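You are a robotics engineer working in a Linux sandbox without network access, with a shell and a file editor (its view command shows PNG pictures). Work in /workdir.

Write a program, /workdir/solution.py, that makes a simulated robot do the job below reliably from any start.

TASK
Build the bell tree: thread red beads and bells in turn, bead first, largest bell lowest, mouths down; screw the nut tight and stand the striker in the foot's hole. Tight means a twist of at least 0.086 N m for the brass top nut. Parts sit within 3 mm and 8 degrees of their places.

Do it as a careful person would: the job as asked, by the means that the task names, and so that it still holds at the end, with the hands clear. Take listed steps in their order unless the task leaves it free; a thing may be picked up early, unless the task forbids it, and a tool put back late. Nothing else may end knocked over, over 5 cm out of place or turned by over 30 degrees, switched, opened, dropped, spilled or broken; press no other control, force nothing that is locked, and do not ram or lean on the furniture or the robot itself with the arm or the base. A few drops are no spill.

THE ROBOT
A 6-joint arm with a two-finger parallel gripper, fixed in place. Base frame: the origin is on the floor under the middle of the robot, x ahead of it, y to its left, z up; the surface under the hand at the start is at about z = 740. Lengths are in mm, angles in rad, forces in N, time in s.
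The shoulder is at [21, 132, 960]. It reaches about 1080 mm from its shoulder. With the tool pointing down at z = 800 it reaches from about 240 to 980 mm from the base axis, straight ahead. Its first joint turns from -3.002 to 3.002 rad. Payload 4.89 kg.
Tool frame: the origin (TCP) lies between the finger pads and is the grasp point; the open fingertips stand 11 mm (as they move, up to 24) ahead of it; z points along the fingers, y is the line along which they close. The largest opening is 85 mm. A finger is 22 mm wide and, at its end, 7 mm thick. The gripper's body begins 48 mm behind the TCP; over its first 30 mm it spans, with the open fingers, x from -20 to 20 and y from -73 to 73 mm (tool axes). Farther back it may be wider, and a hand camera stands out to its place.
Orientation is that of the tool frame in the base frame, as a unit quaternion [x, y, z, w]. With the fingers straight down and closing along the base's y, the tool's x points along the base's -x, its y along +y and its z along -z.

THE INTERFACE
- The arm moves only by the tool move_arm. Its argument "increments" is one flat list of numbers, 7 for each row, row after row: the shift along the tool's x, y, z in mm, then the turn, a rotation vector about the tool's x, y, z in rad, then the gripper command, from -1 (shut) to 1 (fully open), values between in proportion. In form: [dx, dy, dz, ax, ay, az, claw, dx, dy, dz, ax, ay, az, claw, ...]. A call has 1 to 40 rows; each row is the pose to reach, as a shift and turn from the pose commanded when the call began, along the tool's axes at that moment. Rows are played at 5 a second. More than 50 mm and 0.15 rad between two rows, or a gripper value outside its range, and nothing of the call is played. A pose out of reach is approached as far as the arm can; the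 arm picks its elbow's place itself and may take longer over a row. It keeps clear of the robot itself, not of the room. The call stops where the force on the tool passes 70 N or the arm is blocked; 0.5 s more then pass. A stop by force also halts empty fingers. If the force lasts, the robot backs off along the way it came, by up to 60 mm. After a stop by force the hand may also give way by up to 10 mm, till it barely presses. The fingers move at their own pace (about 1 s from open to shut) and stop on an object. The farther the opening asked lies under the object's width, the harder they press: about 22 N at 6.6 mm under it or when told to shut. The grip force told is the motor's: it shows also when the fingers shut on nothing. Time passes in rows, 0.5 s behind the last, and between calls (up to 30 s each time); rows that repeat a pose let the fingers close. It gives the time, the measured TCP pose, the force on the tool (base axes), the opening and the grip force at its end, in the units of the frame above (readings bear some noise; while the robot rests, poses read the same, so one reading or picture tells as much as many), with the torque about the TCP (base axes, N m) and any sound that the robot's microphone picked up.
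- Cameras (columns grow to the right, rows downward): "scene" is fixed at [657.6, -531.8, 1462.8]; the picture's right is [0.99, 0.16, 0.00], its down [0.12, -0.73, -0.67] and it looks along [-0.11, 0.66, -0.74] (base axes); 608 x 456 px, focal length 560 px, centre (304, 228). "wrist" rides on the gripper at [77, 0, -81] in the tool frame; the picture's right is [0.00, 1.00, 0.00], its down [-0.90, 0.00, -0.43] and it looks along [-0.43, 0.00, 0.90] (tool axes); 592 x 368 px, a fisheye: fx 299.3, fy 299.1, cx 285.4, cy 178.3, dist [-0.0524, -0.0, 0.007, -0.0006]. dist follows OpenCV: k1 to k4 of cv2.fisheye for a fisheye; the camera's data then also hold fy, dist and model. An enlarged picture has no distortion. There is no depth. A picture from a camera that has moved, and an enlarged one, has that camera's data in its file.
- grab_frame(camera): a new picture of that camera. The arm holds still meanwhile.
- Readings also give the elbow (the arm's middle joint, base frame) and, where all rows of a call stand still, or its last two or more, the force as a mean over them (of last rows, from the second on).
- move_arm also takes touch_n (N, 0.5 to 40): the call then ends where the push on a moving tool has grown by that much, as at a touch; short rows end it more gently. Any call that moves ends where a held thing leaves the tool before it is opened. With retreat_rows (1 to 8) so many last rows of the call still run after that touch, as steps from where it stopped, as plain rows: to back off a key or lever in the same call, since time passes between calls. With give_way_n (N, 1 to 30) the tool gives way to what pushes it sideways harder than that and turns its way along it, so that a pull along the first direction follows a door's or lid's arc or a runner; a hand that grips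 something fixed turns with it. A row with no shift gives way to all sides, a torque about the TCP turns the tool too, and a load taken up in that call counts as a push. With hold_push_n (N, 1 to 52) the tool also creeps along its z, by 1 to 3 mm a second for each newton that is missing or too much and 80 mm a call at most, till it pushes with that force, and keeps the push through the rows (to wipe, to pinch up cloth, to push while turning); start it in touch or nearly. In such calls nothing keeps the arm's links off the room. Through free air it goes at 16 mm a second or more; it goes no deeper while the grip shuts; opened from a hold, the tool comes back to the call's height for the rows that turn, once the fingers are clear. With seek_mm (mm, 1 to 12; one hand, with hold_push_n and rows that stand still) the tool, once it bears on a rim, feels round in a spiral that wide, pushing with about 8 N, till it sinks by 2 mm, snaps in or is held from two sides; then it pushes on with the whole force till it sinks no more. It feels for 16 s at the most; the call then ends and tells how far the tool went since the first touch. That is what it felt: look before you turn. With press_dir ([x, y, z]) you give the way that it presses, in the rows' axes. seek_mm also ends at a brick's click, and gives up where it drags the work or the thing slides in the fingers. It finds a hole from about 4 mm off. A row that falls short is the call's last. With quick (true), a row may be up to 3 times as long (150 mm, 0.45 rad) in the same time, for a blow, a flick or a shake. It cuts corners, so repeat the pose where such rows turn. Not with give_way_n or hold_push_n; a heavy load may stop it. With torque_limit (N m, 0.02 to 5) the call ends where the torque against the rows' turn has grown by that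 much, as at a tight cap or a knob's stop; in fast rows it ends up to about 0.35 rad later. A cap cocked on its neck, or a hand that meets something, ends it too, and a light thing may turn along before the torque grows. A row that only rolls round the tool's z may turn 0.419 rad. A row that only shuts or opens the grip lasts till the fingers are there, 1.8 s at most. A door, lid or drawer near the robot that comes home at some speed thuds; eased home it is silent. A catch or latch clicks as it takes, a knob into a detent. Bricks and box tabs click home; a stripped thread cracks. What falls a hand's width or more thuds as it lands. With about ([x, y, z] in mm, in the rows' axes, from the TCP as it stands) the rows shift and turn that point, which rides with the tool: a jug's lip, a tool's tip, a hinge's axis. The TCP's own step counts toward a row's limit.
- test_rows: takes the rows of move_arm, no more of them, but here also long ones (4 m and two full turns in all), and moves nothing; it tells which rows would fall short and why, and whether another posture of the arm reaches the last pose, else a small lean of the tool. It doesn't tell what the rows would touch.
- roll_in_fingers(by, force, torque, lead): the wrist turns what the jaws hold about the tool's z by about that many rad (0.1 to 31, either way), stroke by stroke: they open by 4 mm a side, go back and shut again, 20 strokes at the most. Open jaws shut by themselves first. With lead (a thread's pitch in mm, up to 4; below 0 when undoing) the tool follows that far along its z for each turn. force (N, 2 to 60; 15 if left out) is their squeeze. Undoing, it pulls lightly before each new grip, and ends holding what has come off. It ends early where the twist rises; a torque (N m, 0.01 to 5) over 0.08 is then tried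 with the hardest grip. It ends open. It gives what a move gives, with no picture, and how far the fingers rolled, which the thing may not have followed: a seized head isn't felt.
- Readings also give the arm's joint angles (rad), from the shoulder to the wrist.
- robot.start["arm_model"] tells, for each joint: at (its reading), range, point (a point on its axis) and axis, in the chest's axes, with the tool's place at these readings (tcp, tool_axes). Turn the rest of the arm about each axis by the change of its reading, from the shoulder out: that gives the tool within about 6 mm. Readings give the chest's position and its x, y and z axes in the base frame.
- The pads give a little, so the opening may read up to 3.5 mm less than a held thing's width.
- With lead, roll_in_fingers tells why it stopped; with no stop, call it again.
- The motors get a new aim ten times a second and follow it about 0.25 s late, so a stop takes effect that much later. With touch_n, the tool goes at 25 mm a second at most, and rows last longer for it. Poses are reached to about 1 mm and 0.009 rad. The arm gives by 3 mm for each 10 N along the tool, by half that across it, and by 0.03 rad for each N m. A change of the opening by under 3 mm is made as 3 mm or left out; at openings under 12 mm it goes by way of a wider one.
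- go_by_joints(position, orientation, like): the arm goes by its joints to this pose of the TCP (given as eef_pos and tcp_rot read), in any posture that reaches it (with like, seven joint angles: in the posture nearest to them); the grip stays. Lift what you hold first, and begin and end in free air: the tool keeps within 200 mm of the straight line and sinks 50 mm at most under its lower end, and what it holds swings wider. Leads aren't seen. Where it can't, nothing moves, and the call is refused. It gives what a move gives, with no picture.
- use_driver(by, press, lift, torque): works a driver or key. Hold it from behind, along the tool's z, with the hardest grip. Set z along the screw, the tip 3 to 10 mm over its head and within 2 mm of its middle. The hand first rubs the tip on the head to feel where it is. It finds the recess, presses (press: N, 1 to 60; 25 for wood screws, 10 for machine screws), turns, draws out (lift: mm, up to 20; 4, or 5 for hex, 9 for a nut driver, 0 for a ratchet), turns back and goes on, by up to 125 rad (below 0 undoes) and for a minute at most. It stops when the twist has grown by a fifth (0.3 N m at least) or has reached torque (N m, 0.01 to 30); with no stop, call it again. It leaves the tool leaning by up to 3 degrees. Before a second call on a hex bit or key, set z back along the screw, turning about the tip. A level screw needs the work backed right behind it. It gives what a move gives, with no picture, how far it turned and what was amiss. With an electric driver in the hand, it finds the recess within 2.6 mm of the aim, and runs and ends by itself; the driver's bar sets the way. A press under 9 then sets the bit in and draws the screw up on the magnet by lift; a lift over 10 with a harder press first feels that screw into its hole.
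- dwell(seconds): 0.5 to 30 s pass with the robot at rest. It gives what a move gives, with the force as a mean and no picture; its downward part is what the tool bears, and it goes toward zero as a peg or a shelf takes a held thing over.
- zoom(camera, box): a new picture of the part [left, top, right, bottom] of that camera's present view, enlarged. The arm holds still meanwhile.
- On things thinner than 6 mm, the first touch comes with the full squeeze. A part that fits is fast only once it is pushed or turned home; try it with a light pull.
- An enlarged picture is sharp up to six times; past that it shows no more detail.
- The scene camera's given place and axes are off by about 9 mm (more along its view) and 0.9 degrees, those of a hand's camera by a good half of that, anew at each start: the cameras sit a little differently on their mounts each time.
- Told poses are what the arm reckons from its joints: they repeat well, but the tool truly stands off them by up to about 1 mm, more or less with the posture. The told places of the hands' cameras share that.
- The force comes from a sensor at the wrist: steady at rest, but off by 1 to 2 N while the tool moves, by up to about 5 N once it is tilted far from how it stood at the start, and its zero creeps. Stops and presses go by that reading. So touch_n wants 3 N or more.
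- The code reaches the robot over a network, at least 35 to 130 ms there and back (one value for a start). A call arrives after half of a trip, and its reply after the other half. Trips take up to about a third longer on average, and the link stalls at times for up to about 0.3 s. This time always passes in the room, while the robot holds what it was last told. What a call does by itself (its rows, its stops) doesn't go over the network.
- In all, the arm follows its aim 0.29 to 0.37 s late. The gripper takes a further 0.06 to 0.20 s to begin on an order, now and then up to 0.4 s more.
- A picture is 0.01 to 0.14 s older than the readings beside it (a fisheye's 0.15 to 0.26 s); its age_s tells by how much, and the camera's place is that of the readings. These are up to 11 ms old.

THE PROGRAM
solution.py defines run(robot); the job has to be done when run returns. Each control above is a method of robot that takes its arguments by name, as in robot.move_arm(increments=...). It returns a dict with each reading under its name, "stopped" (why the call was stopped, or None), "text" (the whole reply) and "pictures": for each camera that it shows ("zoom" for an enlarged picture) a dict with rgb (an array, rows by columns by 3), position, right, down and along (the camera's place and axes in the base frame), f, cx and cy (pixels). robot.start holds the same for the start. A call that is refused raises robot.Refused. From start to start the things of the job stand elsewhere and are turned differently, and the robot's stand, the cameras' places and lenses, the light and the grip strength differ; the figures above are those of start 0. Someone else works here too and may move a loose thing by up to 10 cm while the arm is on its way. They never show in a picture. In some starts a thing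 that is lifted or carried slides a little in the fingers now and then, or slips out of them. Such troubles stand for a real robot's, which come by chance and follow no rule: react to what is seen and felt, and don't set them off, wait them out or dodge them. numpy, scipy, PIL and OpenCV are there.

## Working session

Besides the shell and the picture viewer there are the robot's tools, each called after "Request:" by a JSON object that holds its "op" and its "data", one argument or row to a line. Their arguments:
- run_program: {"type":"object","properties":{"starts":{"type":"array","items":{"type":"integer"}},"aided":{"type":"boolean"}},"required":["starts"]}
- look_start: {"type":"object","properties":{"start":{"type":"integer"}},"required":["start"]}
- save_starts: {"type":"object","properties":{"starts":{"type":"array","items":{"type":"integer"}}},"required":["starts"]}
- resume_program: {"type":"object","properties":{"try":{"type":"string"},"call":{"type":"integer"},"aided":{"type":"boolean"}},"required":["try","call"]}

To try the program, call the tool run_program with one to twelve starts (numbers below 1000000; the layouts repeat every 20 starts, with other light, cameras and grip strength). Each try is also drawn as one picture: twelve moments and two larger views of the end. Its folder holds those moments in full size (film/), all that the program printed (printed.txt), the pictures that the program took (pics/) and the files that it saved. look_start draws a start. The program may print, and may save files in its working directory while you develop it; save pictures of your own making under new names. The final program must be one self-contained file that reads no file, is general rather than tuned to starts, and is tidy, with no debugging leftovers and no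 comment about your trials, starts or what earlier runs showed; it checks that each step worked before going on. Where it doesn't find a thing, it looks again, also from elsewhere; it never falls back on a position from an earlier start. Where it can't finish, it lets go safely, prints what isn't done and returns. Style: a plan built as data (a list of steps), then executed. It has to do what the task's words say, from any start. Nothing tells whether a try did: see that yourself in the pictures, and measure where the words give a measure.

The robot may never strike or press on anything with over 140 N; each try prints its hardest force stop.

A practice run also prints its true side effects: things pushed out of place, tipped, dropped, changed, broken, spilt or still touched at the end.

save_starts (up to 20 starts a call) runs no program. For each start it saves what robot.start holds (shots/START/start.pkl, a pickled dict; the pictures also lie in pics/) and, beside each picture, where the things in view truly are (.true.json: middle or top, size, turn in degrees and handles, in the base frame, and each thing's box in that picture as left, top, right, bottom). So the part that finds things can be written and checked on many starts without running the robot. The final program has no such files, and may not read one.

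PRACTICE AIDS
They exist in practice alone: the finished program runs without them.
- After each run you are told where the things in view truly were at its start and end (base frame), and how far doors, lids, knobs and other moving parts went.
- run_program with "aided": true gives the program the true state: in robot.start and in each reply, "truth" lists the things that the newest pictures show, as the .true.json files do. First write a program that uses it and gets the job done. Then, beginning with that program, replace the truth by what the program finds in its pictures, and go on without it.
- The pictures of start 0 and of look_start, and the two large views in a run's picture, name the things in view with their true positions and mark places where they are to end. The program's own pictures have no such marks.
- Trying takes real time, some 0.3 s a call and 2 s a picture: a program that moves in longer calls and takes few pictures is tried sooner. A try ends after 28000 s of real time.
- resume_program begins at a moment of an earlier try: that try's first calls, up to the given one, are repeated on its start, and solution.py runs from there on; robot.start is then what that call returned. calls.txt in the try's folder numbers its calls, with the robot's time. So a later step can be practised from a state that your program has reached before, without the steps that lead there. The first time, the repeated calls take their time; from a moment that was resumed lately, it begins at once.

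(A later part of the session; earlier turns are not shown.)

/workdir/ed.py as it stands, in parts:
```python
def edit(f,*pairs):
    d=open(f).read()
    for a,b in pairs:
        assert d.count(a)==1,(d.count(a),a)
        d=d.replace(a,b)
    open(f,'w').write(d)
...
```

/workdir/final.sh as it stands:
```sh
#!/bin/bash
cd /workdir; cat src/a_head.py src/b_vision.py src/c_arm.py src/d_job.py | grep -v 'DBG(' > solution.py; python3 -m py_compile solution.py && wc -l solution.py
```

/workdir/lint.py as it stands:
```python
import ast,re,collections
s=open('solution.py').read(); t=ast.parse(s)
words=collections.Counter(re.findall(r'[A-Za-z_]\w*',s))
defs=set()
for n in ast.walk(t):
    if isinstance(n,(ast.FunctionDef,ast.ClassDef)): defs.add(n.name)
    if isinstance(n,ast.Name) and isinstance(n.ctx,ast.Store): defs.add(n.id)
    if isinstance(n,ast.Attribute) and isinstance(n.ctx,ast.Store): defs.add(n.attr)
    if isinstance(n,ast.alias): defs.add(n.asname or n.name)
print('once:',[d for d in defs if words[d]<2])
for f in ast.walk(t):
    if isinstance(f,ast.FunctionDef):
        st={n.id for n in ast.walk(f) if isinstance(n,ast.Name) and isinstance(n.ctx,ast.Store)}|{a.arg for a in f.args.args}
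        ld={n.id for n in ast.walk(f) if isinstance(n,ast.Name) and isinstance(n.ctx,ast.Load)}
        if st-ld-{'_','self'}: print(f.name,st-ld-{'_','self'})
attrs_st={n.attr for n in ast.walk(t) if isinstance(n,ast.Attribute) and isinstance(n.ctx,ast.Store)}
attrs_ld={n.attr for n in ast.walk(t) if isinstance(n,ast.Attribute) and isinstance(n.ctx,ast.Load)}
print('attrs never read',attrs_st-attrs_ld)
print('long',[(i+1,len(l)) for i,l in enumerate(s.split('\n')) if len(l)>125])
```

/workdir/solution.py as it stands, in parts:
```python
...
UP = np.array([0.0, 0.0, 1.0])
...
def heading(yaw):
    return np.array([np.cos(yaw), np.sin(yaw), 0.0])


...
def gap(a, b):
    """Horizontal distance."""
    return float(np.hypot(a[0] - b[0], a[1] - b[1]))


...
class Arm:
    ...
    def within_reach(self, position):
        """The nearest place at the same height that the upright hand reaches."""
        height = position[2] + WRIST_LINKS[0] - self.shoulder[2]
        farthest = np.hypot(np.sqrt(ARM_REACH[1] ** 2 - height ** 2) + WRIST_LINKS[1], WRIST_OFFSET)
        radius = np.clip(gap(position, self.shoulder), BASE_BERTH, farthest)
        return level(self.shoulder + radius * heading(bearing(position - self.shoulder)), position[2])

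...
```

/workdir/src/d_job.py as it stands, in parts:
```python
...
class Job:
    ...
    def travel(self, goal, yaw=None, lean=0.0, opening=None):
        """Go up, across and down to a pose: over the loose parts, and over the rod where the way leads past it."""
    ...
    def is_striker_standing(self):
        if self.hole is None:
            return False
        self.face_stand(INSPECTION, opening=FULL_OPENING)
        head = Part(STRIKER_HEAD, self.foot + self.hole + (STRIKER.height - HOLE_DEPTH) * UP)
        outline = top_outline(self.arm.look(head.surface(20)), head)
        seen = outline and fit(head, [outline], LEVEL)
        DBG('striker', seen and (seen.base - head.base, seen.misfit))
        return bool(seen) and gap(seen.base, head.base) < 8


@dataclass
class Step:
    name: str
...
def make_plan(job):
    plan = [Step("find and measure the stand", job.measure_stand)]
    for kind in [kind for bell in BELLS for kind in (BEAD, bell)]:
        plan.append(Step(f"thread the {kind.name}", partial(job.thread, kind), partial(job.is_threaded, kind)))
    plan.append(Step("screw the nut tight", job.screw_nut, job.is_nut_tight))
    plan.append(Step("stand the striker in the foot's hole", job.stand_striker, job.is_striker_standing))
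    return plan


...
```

Request:
{"op": "run_program", "data": {
  "starts": [100,101,102,103,104,105,106,107,108,109,110,111]
}}

```text
start 100: the program ran to its end; ended at 713 s after 450 calls; force stops 0; side effects: none; picture: runs/031_start100/film.png
truly, at the start (base frame, mm): bell tree stand middle [744.0, 72.0, 838.0], turned -94.0 degrees; red spacer bead middle [698.0, -75.0, 768.0], turned -90.0 degrees; largest chime bell middle [708.0, 300.0, 768.0], turned -90.0 degrees; red spacer bead middle [698.0, -140.0, 768.0], turned -90.0 degrees; large chime bell middle [796.0, 210.0, 768.0], turned -90.0 degrees; red spacer bead middle [698.0, -205.0, 768.0], turned -90.0 degrees; broad chime bell middle [620.0, 210.0, 768.0], turned -90.0 degrees; red spacer bead middle [633.0, -75.0, 768.0], turned -90.0 degrees; narrow chime bell middle [796.0, 300.0, 768.0], turned -90.0 degrees; red spacer bead middle [633.0, -140.0, 768.0], turned -90.0 degrees; little chime bell middle [620.0, 300.0, 768.0], turned -90.0 degrees; red spacer bead middle [633.0, -205.0, 768.0], turned -90.0 degrees; smallest chime bell middle [708.0, 210.0, 768.0], turned -90.0 degrees; wooden striker middle [766.0, -185.0, 791.0], turned -90.0 degrees; brass top nut middle [766.0, -95.0, 767.0], turned -90.0 degrees; bead board middle [698.0, -140.0, 752.0], turned -90.0 degrees
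truly, at the end (base frame, mm): bell tree stand middle [744.0, 71.0, 838.0], turned -94.0 degrees; largest chime bell middle [744.0, 72.0, 783.0], turned -95.0 degrees; large chime bell middle [743.0, 72.0, 810.0], turned -96.0 degrees; broad chime bell middle [743.0, 72.0, 837.0], turned -96.0 degrees; narrow chime bell middle [744.0, 72.0, 864.0], turned -95.0 degrees; little chime bell middle [743.0, 71.0, 891.0], turned -94.0 degrees; smallest chime bell middle [743.0, 71.0, 917.0], turned -95.0 degrees; wooden striker middle [739.0, 21.0, 794.0], turned -11.0 degrees; brass top nut middle [744.0, 71.0, 936.0], turned -139.0 degrees; bell board middle [708.0, 255.0, 749.0], turned -90.0 degrees; bead board middle [698.0, -140.0, 752.0], turned -90.0 degrees
The bell tree is built.

start 101: the program ran to its end; ended at 711 s after 459 calls; force stops 0; side effects: none; picture: runs/031_start101/film.png
truly, at the start (base frame, mm): bell tree stand middle [571.0, 8.0, 838.0], turned -97.0 degrees; red spacer bead middle [598.0, -125.0, 768.0], turned -90.0 degrees; largest chime bell middle [589.0, 260.0, 768.0], turned -81.0 degrees; red spacer bead middle [598.0, -190.0, 768.0], turned -90.0 degrees; large chime bell middle [690.0, 184.0, 768.0], turned -81.0 degrees; red spacer bead middle [598.0, -255.0, 768.0], turned -90.0 degrees; broad chime bell middle [516.0, 157.0, 768.0], turned -81.0 degrees; red spacer bead middle [533.0, -125.0, 768.0], turned -90.0 degrees; narrow chime bell middle [676.0, 273.0, 768.0], turned -81.0 degrees; red spacer bead middle [533.0, -190.0, 768.0], turned -90.0 degrees; little chime bell middle [502.0, 246.0, 768.0], turned -81.0 degrees; red spacer bead middle [533.0, -255.0, 768.0], turned -90.0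 degrees; smallest chime bell middle [603.0, 171.0, 768.0], turned -81.0 degrees; wooden striker middle [666.0, -235.0, 791.0], turned -90.0 degrees; brass top nut middle [666.0, -145.0, 767.0], turned -90.0 degrees; bell board middle [596.0, 215.0, 749.0], turned -81.0 degrees
truly, at the end (base frame, mm): bell tree stand middle [571.0, 8.0, 838.0], turned -97.0 degrees; largest chime bell middle [571.0, 8.0, 783.0], turned -78.0 degrees; large chime bell middle [571.0, 8.0, 810.0], turned -82.0 degrees; broad chime bell middle [571.0, 8.0, 837.0], turned -82.0 degrees; narrow chime bell middle [571.0, 8.0, 864.0], turned -83.0 degrees; little chime bell middle [571.0, 8.0, 891.0], turned -85.0 degrees; smallest chime bell middle [571.0, 8.0, 917.0], turned -85.0 degrees; wooden striker middle [565.0, -41.0, 794.0], turned -31.0 degrees; brass top nut middle [571.0, 8.0, 936.0], turned 163.0 degrees; bead board middle [598.0, -190.0, 752.0], turned -90.0 degrees; bell board middle [596.0, 215.0, 749.0], turned -81.0 degrees
The bell tree is built.

start 102: the program ran to its end; ended at 758 s after 457 calls; force stops 0; side effects: none; picture: runs/031_start102/film.png
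truly, at the start (base frame, mm): bell tree stand middle [734.0, -42.0, 838.0], turned -97.0 degrees; red spacer bead middle [748.0, -175.0, 768.0], turned -90.0 degrees; largest chime bell middle [761.0, 196.0, 768.0], turned -94.0 degrees; red spacer bead middle [748.0, -240.0, 768.0], turned -90.0 degrees; large chime bell middle [843.0, 101.0, 768.0], turned -94.0 degrees; red spacer bead middle [748.0, -305.0, 768.0], turned -90.0 degrees; broad chime bell middle [667.0, 112.0, 768.0], turned -94.0 degrees; red spacer bead middle [683.0, -175.0, 768.0], turned -90.0 degrees; narrow chime bell middle [849.0, 190.0, 768.0], turned -94.0 degrees; red spacer bead middle [683.0, -240.0, 768.0], turned -90.0 degrees; little chime bell middle [673.0, 202.0, 768.0], turned -94.0 degrees; red spacer bead middle [683.0, -305.0, 768.0], turned -90.0 degrees; smallest chime bell middle [755.0, 106.0, 768.0], turned -94.0 degrees; wooden striker middle [816.0, -285.0, 791.0], turned -90.0 degrees; brass top nut middle [816.0, -195.0, 767.0], turned -90.0 degrees; bell board middle [758.0, 151.0, 749.0], turned -94.0 degrees
truly, at the end (base frame, mm): bell tree stand middle [734.0, -42.0, 838.0], turned -97.0 degrees; largest chime bell middle [734.0, -42.0, 783.0], turned -96.0 degrees; large chime bell middle [734.0, -42.0, 810.0], turned -96.0 degrees; broad chime bell middle [734.0, -42.0, 837.0], turned -95.0 degrees; narrow chime bell middle [734.0, -41.0, 864.0], turned -96.0 degrees; little chime bell middle [734.0, -41.0, 891.0], turned -100.0 degrees; smallest chime bell middle [734.0, -41.0, 917.0], turned -97.0 degrees; wooden striker middle [728.0, -91.0, 794.0], turned -4.0 degrees; brass top nut middle [734.0, -42.0, 936.0], turned -121.0 degrees; bell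 board middle [758.0, 151.0, 749.0], turned -94.0 degrees; bead board middle [748.0, -242.0, 752.0], turned -90.0 degrees
The bell tree is built.

start 103: the program ran to its end; ended at 704 s after 458 calls; force stops 0; side effects: none; picture: runs/031_start103/film.png
truly, at the start (base frame, mm): bell tree stand middle [676.0, -2.0, 838.0], turned -90.0 degrees; red spacer bead middle [698.0, -125.0, 768.0], turned -90.0 degrees; largest chime bell middle [735.0, 246.0, 768.0], turned -95.0 degrees; red spacer bead middle [698.0, -190.0, 768.0], turned -90.0 degrees; large chime bell middle [814.0, 148.0, 768.0], turned -95.0 degrees; red spacer bead middle [698.0, -255.0, 768.0], turned -90.0 degrees; broad chime bell middle [639.0, 164.0, 768.0], turned -95.0 degrees; red spacer bead middle [633.0, -125.0, 768.0], turned -90.0 degrees; narrow chime bell middle [823.0, 238.0, 768.0], turned -95.0 degrees; red spacer bead middle [633.0, -190.0, 768.0], turned -90.0 degrees; little chime bell middle [648.0, 254.0, 768.0], turned -95.0 degrees; red spacer bead middle [633.0, -255.0, 768.0], turned -90.0 degrees; smallest chime bell middle [727.0, 156.0, 768.0], turned -95.0 degrees; wooden striker middle [766.0, -235.0, 791.0], turned -90.0 degrees; brass top nut middle [766.0, -145.0, 767.0], turned -90.0 degrees; bell board middle [731.0, 201.0, 749.0], turned -95.0 degrees
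truly, at the end (base frame, mm): bell tree stand middle [676.0, -2.0, 838.0], turned -90.0 degrees; largest chime bell middle [676.0, -2.0, 783.0], turned -102.0 degrees; large chime bell middle [676.0, -2.0, 810.0], turned -102.0 degrees; broad chime bell middle [676.0, -2.0, 837.0], turned -102.0 degrees; narrow chime bell middle [676.0, -2.0, 864.0], turned -95.0 degrees; little chime bell middle [676.0, -2.0, 891.0], turned -100.0 degrees; smallest chime bell middle [675.0, -2.0, 917.0], turned -101.0 degrees; wooden striker middle [676.0, -52.0, 794.0], turned 2.0 degrees; brass top nut middle [676.0, -2.0, 936.0], turned -124.0 degrees; bead board middle [698.0, -190.0, 752.0], turned -90.0 degrees; bell board middle [731.0, 201.0, 749.0], turned -95.0 degrees
The bell tree is built.

start 104: the program ran to its end; ended at 799 s after 514 calls; force stops 0; side effects: none; picture: runs/031_start104/film.png
truly, at the start (base frame, mm): bell tree stand middle [635.0, 113.0, 838.0], turned -84.0 degrees; red spacer bead middle [603.0, -33.0, 768.0], turned -95.0 degrees; largest chime bell middle [593.0, 349.0, 768.0], turned -94.0 degrees; red spacer bead middle [597.0, -97.0, 768.0], turned -95.0 degrees; large chime bell middle [675.0, 254.0, 768.0], turned -94.0 degrees; red spacer bead middle [592.0, -162.0, 768.0], turned -95.0 degrees; broad chime bell middle [500.0, 265.0, 768.0], turned -94.0 degrees; red spacer bead middle [538.0, -27.0, 768.0], turned -95.0 degrees; narrow chime bell middle [681.0, 344.0, 768.0], turned -94.0 degrees; red spacer bead middle [532.0, -92.0, 768.0], turned -95.0 degrees; little chime bell middle [505.0, 354.0, 768.0], turned -94.0 degrees; red spacer bead middle [527.0, -157.0, 768.0], turned -95.0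 degrees; smallest chime bell middle [588.0, 259.0, 768.0], turned -94.0 degrees; wooden striker middle [661.0, -148.0, 791.0], turned -95.0 degrees; brass top nut middle [669.0, -58.0, 767.0], turned -95.0 degrees; bead board middle [597.0, -97.0, 752.0], turned -95.0 degrees
truly, at the end (base frame, mm): bell tree stand middle [572.0, 93.0, 838.0], turned -85.0 degrees; largest chime bell middle [572.0, 93.0, 783.0], turned -88.0 degrees; large chime bell middle [572.0, 94.0, 810.0], turned -94.0 degrees; broad chime bell middle [572.0, 94.0, 837.0], turned -90.0 degrees; narrow chime bell middle [571.0, 93.0, 864.0], turned -92.0 degrees; little chime bell middle [572.0, 93.0, 891.0], turned -95.0 degrees; smallest chime bell middle [571.0, 93.0, 917.0], turned -96.0 degrees; wooden striker middle [574.0, 44.0, 794.0], turned -9.0 degrees; brass top nut middle [572.0, 93.0, 936.0], turned -140.0 degrees; bead board middle [597.0, -97.0, 752.0], turned -95.0 degrees; bell board middle [590.0, 304.0, 749.0], turned -94.0 degrees
While trying to find and measure the stand: the rod's tip isn't seen.
While trying to thread the large bell: the large bell slipped out of the fingers.
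The bell tree is built.

start 105: the program ran to its end; ended at 698 s after 450 calls; force stops 0; side effects: none; picture: runs/031_start105/film.png
truly, at the start (base frame, mm): bell tree stand middle [420.0, 654.0, 838.0], turned -36.0 degrees; red spacer bead middle [511.0, 547.0, 768.0], turned -45.0 degrees; largest chime bell middle [244.0, 814.0, 768.0], turned -43.0 degrees; red spacer bead middle [557.0, 501.0, 768.0], turned -45.0 degrees; large chime bell middle [370.0, 817.0, 768.0], turned -43.0 degrees; red spacer bead middle [603.0, 455.0, 768.0], turned -45.0 degrees; broad chime bell middle [250.0, 689.0, 768.0], turned -43.0 degrees; red spacer bead middle [465.0, 501.0, 768.0], turned -45.0 degrees; narrow chime bell middle [304.0, 879.0, 768.0], turned -43.0 degrees; red spacer bead middle [511.0, 455.0, 768.0], turned -45.0 degrees; little chime bell middle [184.0, 750.0, 768.0], turned -43.0 degrees; red spacer bead middle [557.0, 409.0, 768.0], turned -45.0 degrees; smallest chime bell middle [310.0, 753.0, 768.0], turned -43.0 degrees; wooden striker middle [637.0, 517.0, 791.0], turned -45.0 degrees; brass top nut middle [573.0, 581.0, 767.0], turned -45.0 degrees; yellow baby t-shirt middle [738.0, 20.0, 772.0], its own corners (two of the hem, then the upper outer ends) [[673.0, 34.0, 742.0], [712.0, 17.0, 742.0], [759.0, -71.0, 744.0], [777.0, 112.0, 741.0]], the middle of its top edge [826.0, -4.0, 749.0], 25% lying open
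truly, at the end (base frame, mm): bell tree stand middle [420.0, 653.0, 838.0], turned -36.0 degrees; largest chime bell middle [419.0, 654.0, 783.0], turned -38.0 degrees; large chime bell middle [420.0, 653.0, 810.0], turned -43.0 degrees; broad chime bell middle [420.0, 653.0, 837.0], turned -43.0 degrees; narrow chime bell middle [420.0, 653.0, 864.0], turned -45.0 degrees; little chime bell middle [419.0, 653.0, 891.0], turned -45.0 degrees; smallest chime bell middle [420.0, 653.0, 917.0], turned -46.0 degrees; wooden striker middle [460.0, 623.0, 794.0], turned 41.0 degrees; brass top nut middle [420.0, 653.0, 936.0], turned -87.0 degrees; bead board middle [557.0, 501.0, 752.0], turned -45.0 degrees; bell board middle [277.0, 784.0, 749.0], turned -43.0 degrees
The bell tree is built.

start 106: the program ran to its end; ended at 717 s after 447 calls; force stops 0; side effects: none; picture: runs/031_start106/film.png
truly, at the start (base frame, mm): bell tree stand middle [704.0, 58.0, 838.0], turned -85.0 degrees; red spacer bead middle [691.0, -79.0, 768.0], turned -89.0 degrees; largest chime bell middle [720.0, 299.0, 768.0], turned -85.0 degrees; red spacer bead middle [692.0, -144.0, 768.0], turned -89.0 degrees; large chime bell middle [815.0, 217.0, 768.0], turned -85.0 degrees; red spacer bead middle [693.0, -209.0, 768.0], turned -89.0 degrees; broad chime bell middle [640.0, 202.0, 768.0], turned -85.0 degrees; red spacer bead middle [626.0, -80.0, 768.0], turned -89.0 degrees; narrow chime bell middle [808.0, 307.0, 768.0], turned -85.0 degrees; red spacer bead middle [627.0, -145.0, 768.0], turned -89.0 degrees; little chime bell middle [632.0, 292.0, 768.0], turned -85.0 degrees; red spacer bead middle [628.0, -210.0, 768.0], turned -89.0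 degrees; smallest chime bell middle [727.0, 210.0, 768.0], turned -85.0 degrees; wooden striker middle [761.0, -188.0, 791.0], turned -89.0 degrees; brass top nut middle [759.0, -98.0, 767.0], turned -89.0 degrees; yellow baby t-shirt middle [486.0, -607.0, 772.0], its own corners (two of the hem, then the upper outer ends) [[450.0, -552.0, 742.0], [465.0, -591.0, 742.0], [437.0, -686.0, 744.0], [578.0, -571.0, 741.0]], the middle of its top edge [531.0, -687.0, 749.0], 25% lying open
truly, at the end (base frame, mm): bell tree stand middle [704.0, 58.0, 838.0], turned -85.0 degrees; largest chime bell middle [704.0, 58.0, 783.0], turned -86.0 degrees; large chime bell middle [704.0, 58.0, 810.0], turned -87.0 degrees; broad chime bell middle [704.0, 58.0, 837.0], turned -87.0 degrees; narrow chime bell middle [704.0, 58.0, 864.0], turned -88.0 degrees; little chime bell middle [704.0, 58.0, 891.0], turned -89.0 degrees; smallest chime bell middle [704.0, 58.0, 917.0], turned -89.0 degrees; wooden striker middle [708.0, 8.0, 794.0], turned 3.0 degrees; brass top nut middle [704.0, 58.0, 936.0], turned -140.0 degrees; bead board middle [692.0, -144.0, 752.0], turned -89.0 degrees; bell board middle [724.0, 254.0, 749.0], turned -85.0 degrees
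The bell tree is built.

start 107: the program ran to its end; ended at 741 s after 459 calls; force stops 0; side effects: none; picture: runs/031_start107/film.png
truly, at the start (base frame, mm): bell tree stand middle [615.0, -38.0, 838.0], turned -79.0 degrees; red spacer bead middle [607.0, -182.0, 768.0], turned -95.0 degrees; largest chime bell middle [600.0, 202.0, 768.0], turned -93.0 degrees; red spacer bead middle [601.0, -247.0, 768.0], turned -95.0 degrees; large chime bell middle [684.0, 107.0, 768.0], turned -93.0 degrees; red spacer bead middle [595.0, -312.0, 768.0], turned -95.0 degrees; broad chime bell middle [508.0, 116.0, 768.0], turned -93.0 degrees; red spacer bead middle [542.0, -176.0, 768.0], turned -95.0 degrees; narrow chime bell middle [688.0, 197.0, 768.0], turned -93.0 degrees; red spacer bead middle [536.0, -241.0, 768.0], turned -95.0 degrees; little chime bell middle [513.0, 206.0, 768.0], turned -93.0 degrees; red spacer bead middle [530.0, -306.0, 768.0], turned -95.0 degrees; smallest chime bell middle [596.0, 112.0, 768.0], turned -93.0 degrees; wooden striker middle [664.0, -298.0, 791.0], turned -95.0 degrees; brass top nut middle [673.0, -209.0, 767.0], turned -95.0 degrees; bead board middle [601.0, -247.0, 752.0], turned -95.0 degrees
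truly, at the end (base frame, mm): bell tree stand middle [615.0, -38.0, 838.0], turned -79.0 degrees; largest chime bell middle [615.0, -39.0, 783.0], turned -93.0 degrees; large chime bell middle [614.0, -39.0, 810.0], turned -94.0 degrees; broad chime bell middle [614.0, -38.0, 837.0], turned -97.0 degrees; narrow chime bell middle [614.0, -38.0, 864.0], turned -94.0 degrees; little chime bell middle [615.0, -39.0, 891.0], turned -95.0 degrees; smallest chime bell middle [614.0, -38.0, 917.0], turned -95.0 degrees; wooden striker middle [624.0, -88.0, 794.0], turned 13.0 degrees; brass top nut middle [615.0, -38.0, 936.0], turned -127.0 degrees; bell board middle [598.0, 157.0, 749.0], turned -93.0 degrees; bead board middle [601.0, -247.0, 752.0], turned -96.0 degrees
The bell tree is built.

start 108: the program ran to its end; ended at 714 s after 451 calls; force stops 0; side effects: none; picture: runs/031_start108/film.png
truly, at the start (base frame, mm): bell tree stand middle [596.0, 9.0, 838.0], turned -92.0 degrees; red spacer bead middle [598.0, -125.0, 768.0], turned -90.0 degrees; largest chime bell middle [590.0, 260.0, 768.0], turned -84.0 degrees; red spacer bead middle [598.0, -190.0, 768.0], turned -90.0 degrees; large chime bell middle [687.0, 180.0, 768.0], turned -84.0 degrees; red spacer bead middle [598.0, -255.0, 768.0], turned -90.0 degrees; broad chime bell middle [512.0, 160.0, 768.0], turned -84.0 degrees; red spacer bead middle [533.0, -125.0, 768.0], turned -90.0 degrees; narrow chime bell middle [677.0, 269.0, 768.0], turned -84.0 degrees; red spacer bead middle [533.0, -190.0, 768.0], turned -90.0 degrees; little chime bell middle [502.0, 250.0, 768.0], turned -84.0 degrees; red spacer bead middle [533.0, -255.0, 768.0], turned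 -90.0 degrees; smallest chime bell middle [600.0, 170.0, 768.0], turned -84.0 degrees; wooden striker middle [666.0, -235.0, 791.0], turned -90.0 degrees; brass top nut middle [666.0, -145.0, 767.0], turned -90.0 degrees; bell board middle [595.0, 215.0, 749.0], turned -84.0 degrees
truly, at the end (base frame, mm): bell tree stand middle [596.0, 9.0, 838.0], turned -92.0 degrees; largest chime bell middle [596.0, 9.0, 783.0], turned -84.0 degrees; large chime bell middle [596.0, 9.0, 810.0], turned -85.0 degrees; broad chime bell middle [596.0, 9.0, 837.0], turned -86.0 degrees; narrow chime bell middle [596.0, 9.0, 864.0], turned -87.0 degrees; little chime bell middle [596.0, 8.0, 891.0], turned -89.0 degrees; smallest chime bell middle [596.0, 9.0, 917.0], turned -90.0 degrees; wooden striker middle [594.0, -41.0, 794.0], turned -5.0 degrees; brass top nut middle [596.0, 9.0, 936.0], turned 86.0 degrees; bead board middle [598.0, -190.0, 752.0], turned -90.0 degrees; bell board middle [595.0, 215.0, 749.0], turned -84.0 degrees
The bell tree is built.

start 109: the program ran to its end; ended at 772 s after 485 calls; force stops 0; side effects: none; picture: runs/031_start109/film.png
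truly, at the start (base frame, mm): bell tree stand middle [763.0, 4.0, 838.0], turned -83.0 degrees; red spacer bead middle [739.0, -137.0, 768.0], turned -86.0 degrees; largest chime bell middle [740.0, 246.0, 768.0], turned -91.0 degrees; red spacer bead middle [743.0, -202.0, 768.0], turned -86.0 degrees; large chime bell middle [827.0, 155.0, 768.0], turned -91.0 degrees; red spacer bead middle [748.0, -267.0, 768.0], turned -86.0 degrees; broad chime bell middle [651.0, 158.0, 768.0], turned -91.0 degrees; red spacer bead middle [674.0, -142.0, 768.0], turned -86.0 degrees; narrow chime bell middle [828.0, 245.0, 768.0], turned -91.0 degrees; red spacer bead middle [678.0, -207.0, 768.0], turned -86.0 degrees; little chime bell middle [652.0, 248.0, 768.0], turned -91.0 degrees; red spacer bead middle [683.0, -271.0, 768.0], turned -86.0 degrees; smallest chime bell middle [739.0, 156.0, 768.0], turned -91.0 degrees; wooden striker middle [814.0, -243.0, 791.0], turned -86.0 degrees; brass top nut middle [808.0, -153.0, 767.0], turned -86.0 degrees; blue printed napkin middle [591.0, 602.0, 756.0], its own corners [[493.0, 528.0, 741.0], [495.0, 621.0, 741.0], [658.0, 611.0, 740.0], [612.0, 522.0, 753.0]], 26% lying open
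truly, at the end (base frame, mm): bell tree stand middle [763.0, 4.0, 838.0], turned -83.0 degrees; largest chime bell middle [763.0, 4.0, 783.0], turned -93.0 degrees; large chime bell middle [763.0, 4.0, 810.0], turned -94.0 degrees; broad chime bell middle [762.0, 4.0, 837.0], turned -94.0 degrees; narrow chime bell middle [762.0, 4.0, 864.0], turned -97.0 degrees; little chime bell middle [763.0, 4.0, 891.0], turned -94.0 degrees; smallest chime bell middle [763.0, 4.0, 917.0], turned -94.0 degrees; wooden striker middle [769.0, -45.0, 794.0], turned 12.0 degrees; brass top nut middle [763.0, 4.0, 936.0], turned -119.0 degrees; bell board middle [740.0, 201.0, 749.0], turned -91.0 degrees; bead board middle [743.0, -202.0, 752.0], turned -86.0 degrees
While trying to thread the smallest bell: the smallest bell slipped out of the fingers.
The bell tree is built.

start 110: the program ran to its end; ended at 709 s after 449 calls; force stops 0; side effects: none; picture: runs/031_start110/film.png
truly, at the start (base frame, mm): bell tree stand middle [633.0, -38.0, 838.0], turned -89.0 degrees; red spacer bead middle [609.0, -178.0, 768.0], turned -96.0 degrees; largest chime bell middle [616.0, 197.0, 768.0], turned -89.0 degrees; red spacer bead middle [602.0, -243.0, 768.0], turned -96.0 degrees; large chime bell middle [705.0, 108.0, 768.0], turned -89.0 degrees; red spacer bead middle [596.0, -308.0, 768.0], turned -96.0 degrees; broad chime bell middle [529.0, 106.0, 768.0], turned -89.0 degrees; red spacer bead middle [544.0, -172.0, 768.0], turned -96.0 degrees; narrow chime bell middle [704.0, 198.0, 768.0], turned -89.0 degrees; red spacer bead middle [538.0, -237.0, 768.0], turned -96.0 degrees; little chime bell middle [528.0, 196.0, 768.0],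 turned -89.0 degrees; red spacer bead middle [532.0, -301.0, 768.0], turned -96.0 degrees; smallest chime bell middle [617.0, 107.0, 768.0], turned -89.0 degrees; wooden striker middle [666.0, -294.0, 791.0], turned -96.0 degrees; brass top nut middle [674.0, -205.0, 767.0], turned -96.0 degrees; bead board middle [602.0, -243.0, 752.0], turned -96.0 degrees
truly, at the end (base frame, mm): bell tree stand middle [633.0, -38.0, 838.0], turned -89.0 degrees; largest chime bell middle [633.0, -38.0, 783.0], turned -88.0 degrees; large chime bell middle [633.0, -38.0, 810.0], turned -88.0 degrees; broad chime bell middle [632.0, -37.0, 837.0], turned -89.0 degrees; narrow chime bell middle [633.0, -37.0, 864.0], turned -90.0 degrees; little chime bell middle [633.0, -38.0, 891.0], turned -91.0 degrees; smallest chime bell middle [633.0, -38.0, 917.0], turned -92.0 degrees; wooden striker middle [634.0, -88.0, 794.0], turned 2.0 degrees; brass top nut middle [633.0, -38.0, 936.0], turned -131.0 degrees; bell board middle [616.0, 152.0, 749.0], turned -89.0 degrees; bead board middle [603.0, -242.0, 752.0], turned -95.0 degrees
The bell tree is built.

start 111: the program ran to its end; ended at 739 s after 459 calls; force stops 0; side effects: none; picture: runs/031_start111/film.png
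truly, at the start (base frame, mm): bell tree stand middle [574.0, 13.0, 838.0], turned -79.0 degrees; red spacer bead middle [595.0, -139.0, 768.0], turned -90.0 degrees; largest chime bell middle [624.0, 253.0, 768.0], turned -87.0 degrees; red spacer bead middle [595.0, -204.0, 768.0], turned -90.0 degrees; large chime bell middle [717.0, 168.0, 768.0], turned -87.0 degrees; red spacer bead middle [596.0, -269.0, 768.0], turned -90.0 degrees; broad chime bell middle [542.0, 158.0, 768.0], turned -87.0 degrees; red spacer bead middle [530.0, -139.0, 768.0], turned -90.0 degrees; narrow chime bell middle [712.0, 258.0, 768.0], turned -87.0 degrees; red spacer bead middle [530.0, -204.0, 768.0], turned -90.0 degrees; little chime bell middle [536.0, 248.0, 768.0], turned -87.0 degrees; red spacer bead middle [531.0, -269.0, 768.0], turned -90.0 degrees; smallest chime bell middle [629.0, 163.0, 768.0], turned -87.0 degrees; wooden striker middle [664.0, -248.0, 791.0], turned -90.0 degrees; brass top nut middle [663.0, -158.0, 767.0], turned -90.0 degrees; bead board middle [595.0, -204.0, 752.0], turned -90.0 degrees
truly, at the end (base frame, mm): bell tree stand middle [574.0, 13.0, 838.0], turned -79.0 degrees; largest chime bell middle [574.0, 13.0, 783.0], turned -82.0 degrees; large chime bell middle [574.0, 13.0, 810.0], turned -87.0 degrees; broad chime bell middle [574.0, 14.0, 837.0], turned -87.0 degrees; narrow chime bell middle [574.0, 13.0, 864.0], turned -88.0 degrees; little chime bell middle [574.0, 14.0, 891.0], turned -89.0 degrees; smallest chime bell middle [574.0, 14.0, 917.0], turned -89.0 degrees; wooden striker middle [583.0, -36.0, 794.0], turned 13.0 degrees; brass top nut middle [574.0, 13.0, 936.0], turned -126.0 degrees; bell board middle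 [627.0, 208.0, 749.0], turned -87.0 degrees; bead board middle [595.0, -204.0, 752.0], turned -90.0 degrees
The bell tree is built.
```

View /workdir/runs/031_start104/film.png

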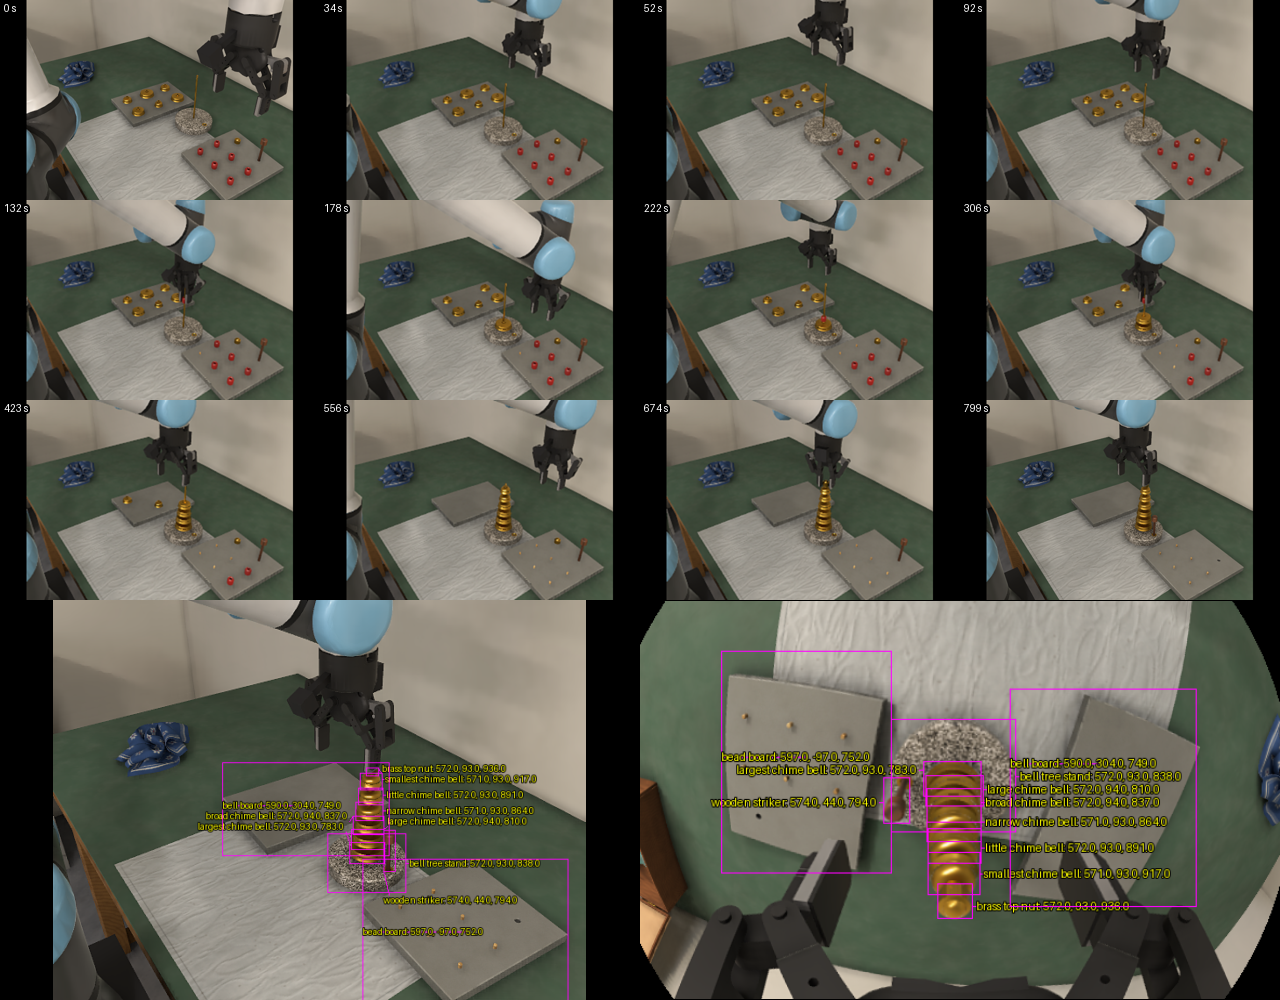

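```bash
cd /workdir && ls runs/031_start104 runs/031_start104/film && head -50 runs/031_start104/calls.txt | cut -c1-200; for s in 100 104 108; do echo == $s; grep -n "roll_in" runs/031_start$s/calls.txt | cut -c1-260; done
```

```text
runs/031_start104:
calls.txt
film
film.png
pics
printed.txt
solution.py

runs/031_start104/film:
00_0s.png
01_34s.png
02_52s.png
03_92s.png
04_132s.png
05_178s.png
06_222s.png
07_306s.png
08_423s.png
09_556s.png
10_674s.png
11_799s.png
1 0.1 s grab_frame
2 5.8 s move_arm
3 6.8 s dwell
4 6.9 s zoom
5 8.2 s move_arm
6 9.2 s dwell
7 9.3 s zoom
8 12.8 s move_arm
9 13.8 s dwell
10 13.9 s zoom
11 16.0 s move_arm
12 17.0 s dwell
13 17.1 s zoom
14 20.6 s move_arm
15 21.6 s dwell
16 21.7 s zoom
17 23.8 s move_arm
18 24.9 s dwell
19 24.9 s zoom
20 28.4 s move_arm
21 29.5 s dwell
22 29.5 s zoom
23 30.8 s move_arm
24 31.9 s dwell
25 31.9 s zoom
26 33.2 s move_arm
27 34.3 s dwell
28 34.4 s zoom
29 35.5 s move_arm
30 40.1 s move_arm
31 41.2 s dwell
32 41.2 s zoom
33 43.5 s move_arm
34 44.8 s move_arm
35 45.8 s dwell
36 45.9 s zoom
37 46.8 s move_arm
38 46.8 s grab_frame
39 51.9 s move_arm
40 53.0 s dwell
41 53.0 s zoom
42 54.3 s move_arm
43 55.3 s dwell
44 55.4 s zoom
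45 58.9 s move_arm
46 59.9 s dwell
47 60.0 s zoom
48 62.1 s move_arm
49 63.1 s dwell
50 63.2 s zoom
== 100
407:407 522.4 s roll_in_fingers
409:409 586.4 s roll_in_fingers
411:411 653.5 s roll_in_fingers
412:412 665.6 s roll_in_fingers
== 104
471:471 606.7 s roll_in_fingers
473:473 674.1 s roll_in_fingers
475:475 741.8 s roll_in_fingers
476:476 754.0 s roll_in_fingers
== 108
408:408 513.1 s roll_in_fingers
410:410 576.6 s roll_in_fingers
412:412 637.1 s roll_in_fingers
414:414 658.8 s roll_in_fingers
415:415 671.7 s roll_in_fingers
```

```bash
cd /workdir && python3 - <<'EOF'
import cv2, glob, numpy as np
ims=[]
for s in range(100,112):
    f=cv2.imread(f'runs/031_start{s}/film.png')
    im=cv2.imread(sorted(glob.glob(f'runs/031_start{s}/film/*.png'))[-1])
    hsv=cv2.cvtColor(im,cv2.COLOR_BGR2HSV)
    m=((hsv[...,0]>14)&(hsv[...,0]<28)&(hsv[...,1]>170)&(hsv[...,2]>50)).astype(np.uint8)
    m=cv2.morphologyEx(m,cv2.MORPH_CLOSE,np.ones((9,9)))
    n,l,st,c=cv2.connectedComponentsWithStats(m)
    k=1+np.argmin([np.hypot(*(c[i]-[im.shape[1]*.58,im.shape[0]*.55]))-0.1*min(st[i,4],1500) for i in range(1,n)])
    x,y=map(int,c[k]); p=cv2.copyMakeBorder(im,100,100,100,100,0)
    crop=cv2.resize(p[y+100-95:y+100+75,x+100-70:x+100+70],None,fx=2.2,fy=2.2,interpolation=cv2.INTER_CUBIC)
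    cv2.putText(crop,str(s),(5,22),0,0.8,(255,255,255),2); ims.append(crop)
cv2.imwrite('m.png',np.vstack([np.hstack(ims[i:i+4]) for i in (0,4,8)]))
EOF
```

```text
(no output)
```

View /workdir/m.png

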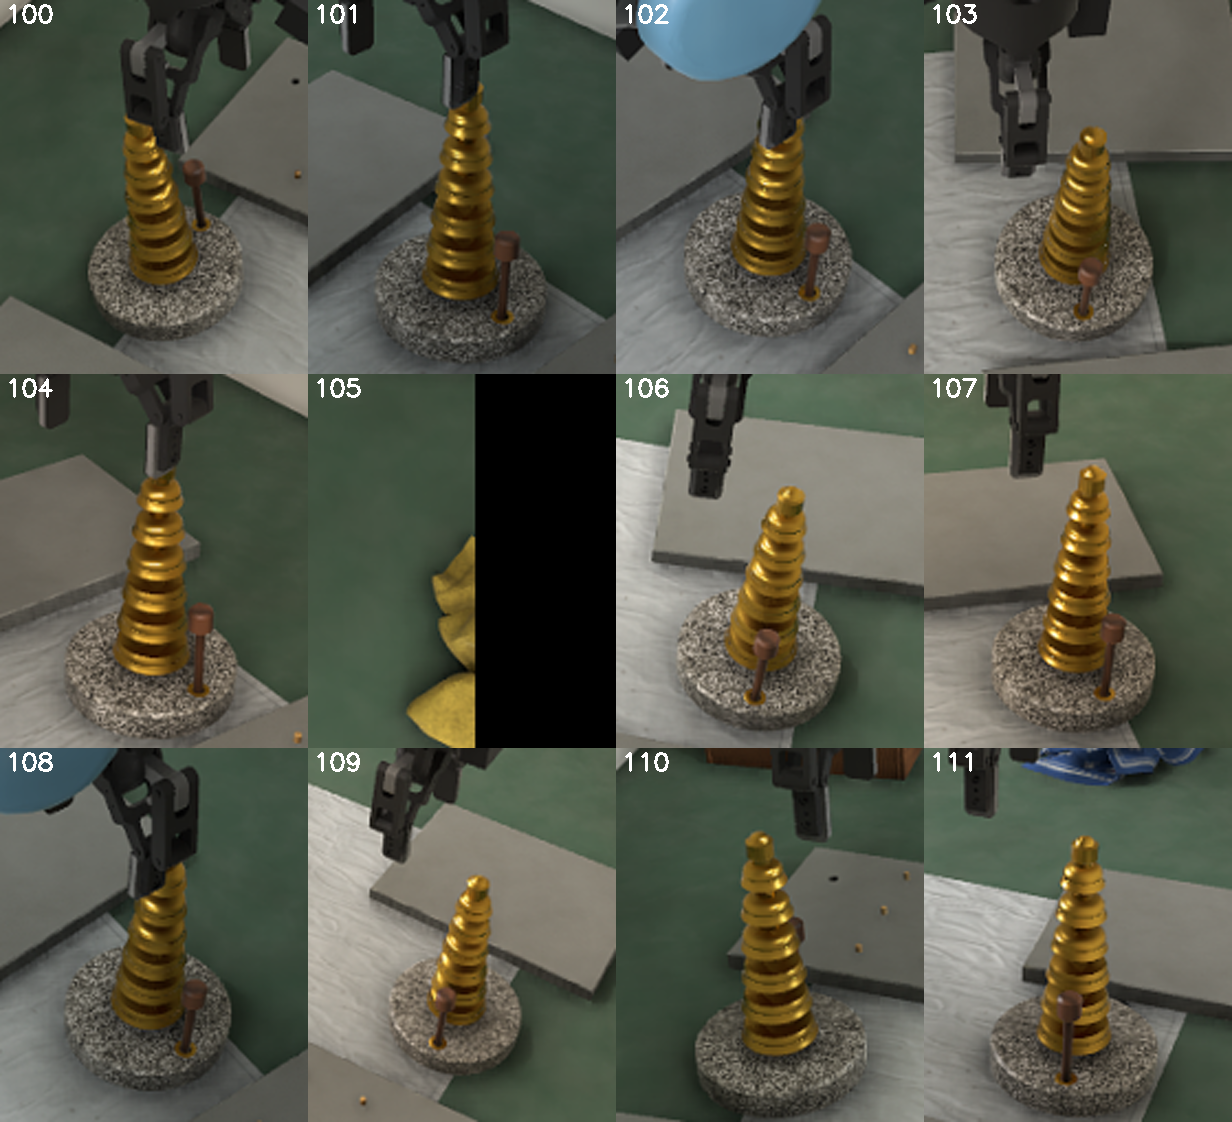

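```bash
cd /workdir && cat > e21.py <<'EOF'
from ed import *
edit('src/d_job.py', ('''        return bool(seen) and gap(seen.base, head.base) < 8
''', '''        return bool(seen) and gap(seen.base, head.base) < 8

    def withdraw(self):
        self.travel(self.arm.within_reach(self.tip - 130 * heading(self.facing) + 130 * UP))
'''), ('''job.is_striker_standing))
''', '''job.is_striker_standing))
    plan.append(Step("draw the hand clear", job.withdraw))
'''))
EOF
python3 e21.py && ./final.sh && python3 lint.py && cp -r src src_v54 && cp solution.py solution_v54.py && tail -50 solution.py; python3 - <<'EOF'
import cv2
f=cv2.imread('/workdir/runs/031_start105/film.png'); cv2.imwrite('/workdir/m.png', f[600:])
EOF
```

```text
1395 solution.py
once: []
attrs never read set()
long []

    def withdraw(self):
        self.travel(self.arm.within_reach(self.tip - 130 * heading(self.facing) + 130 * UP))


@dataclass
class Step:
    name: str
    action: object
    check: object = None


def make_plan(job):
    plan = [Step("find and measure the stand", job.measure_stand)]
    for kind in [kind for bell in BELLS for kind in (BEAD, bell)]:
        plan.append(Step(f"thread the {kind.name}", partial(job.thread, kind), partial(job.is_threaded, kind)))
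    plan.append(Step("screw the nut tight", job.screw_nut, job.is_nut_tight))
    plan.append(Step("stand the striker in the foot's hole", job.stand_striker, job.is_striker_standing))
    plan.append(Step("draw the hand clear", job.withdraw))
    return plan


def carry_out(job, step, attempts=8):
    """Do a step until its check passes. Returns whether it did."""
    troubles = Trouble, job.robot.Refused, ValueError, cv2.error  # the last two come from pictures that fit no model
    for attempt in range(attempts):
        job.attempt = attempt
        try:
            if attempt and step.check and step.check():
                return True
            step.action()
            if step.check is None or step.check():
                return True
        except troubles as trouble:
            print(f"While trying to {step.name}: {trouble}.")
            for on_the_spot in (False, False, True):
                with suppress(*troubles):
                    job.recover(on_the_spot)
                    break
    return False


def run(robot):
    job = Job(robot)
    plan = make_plan(job)
    for index, step in enumerate(plan):
        if not carry_out(job, step):
            print("Not done: " + "; ".join(rest.name for rest in plan[index:]) + ".")
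            return
    print("The bell tree is built.")
```

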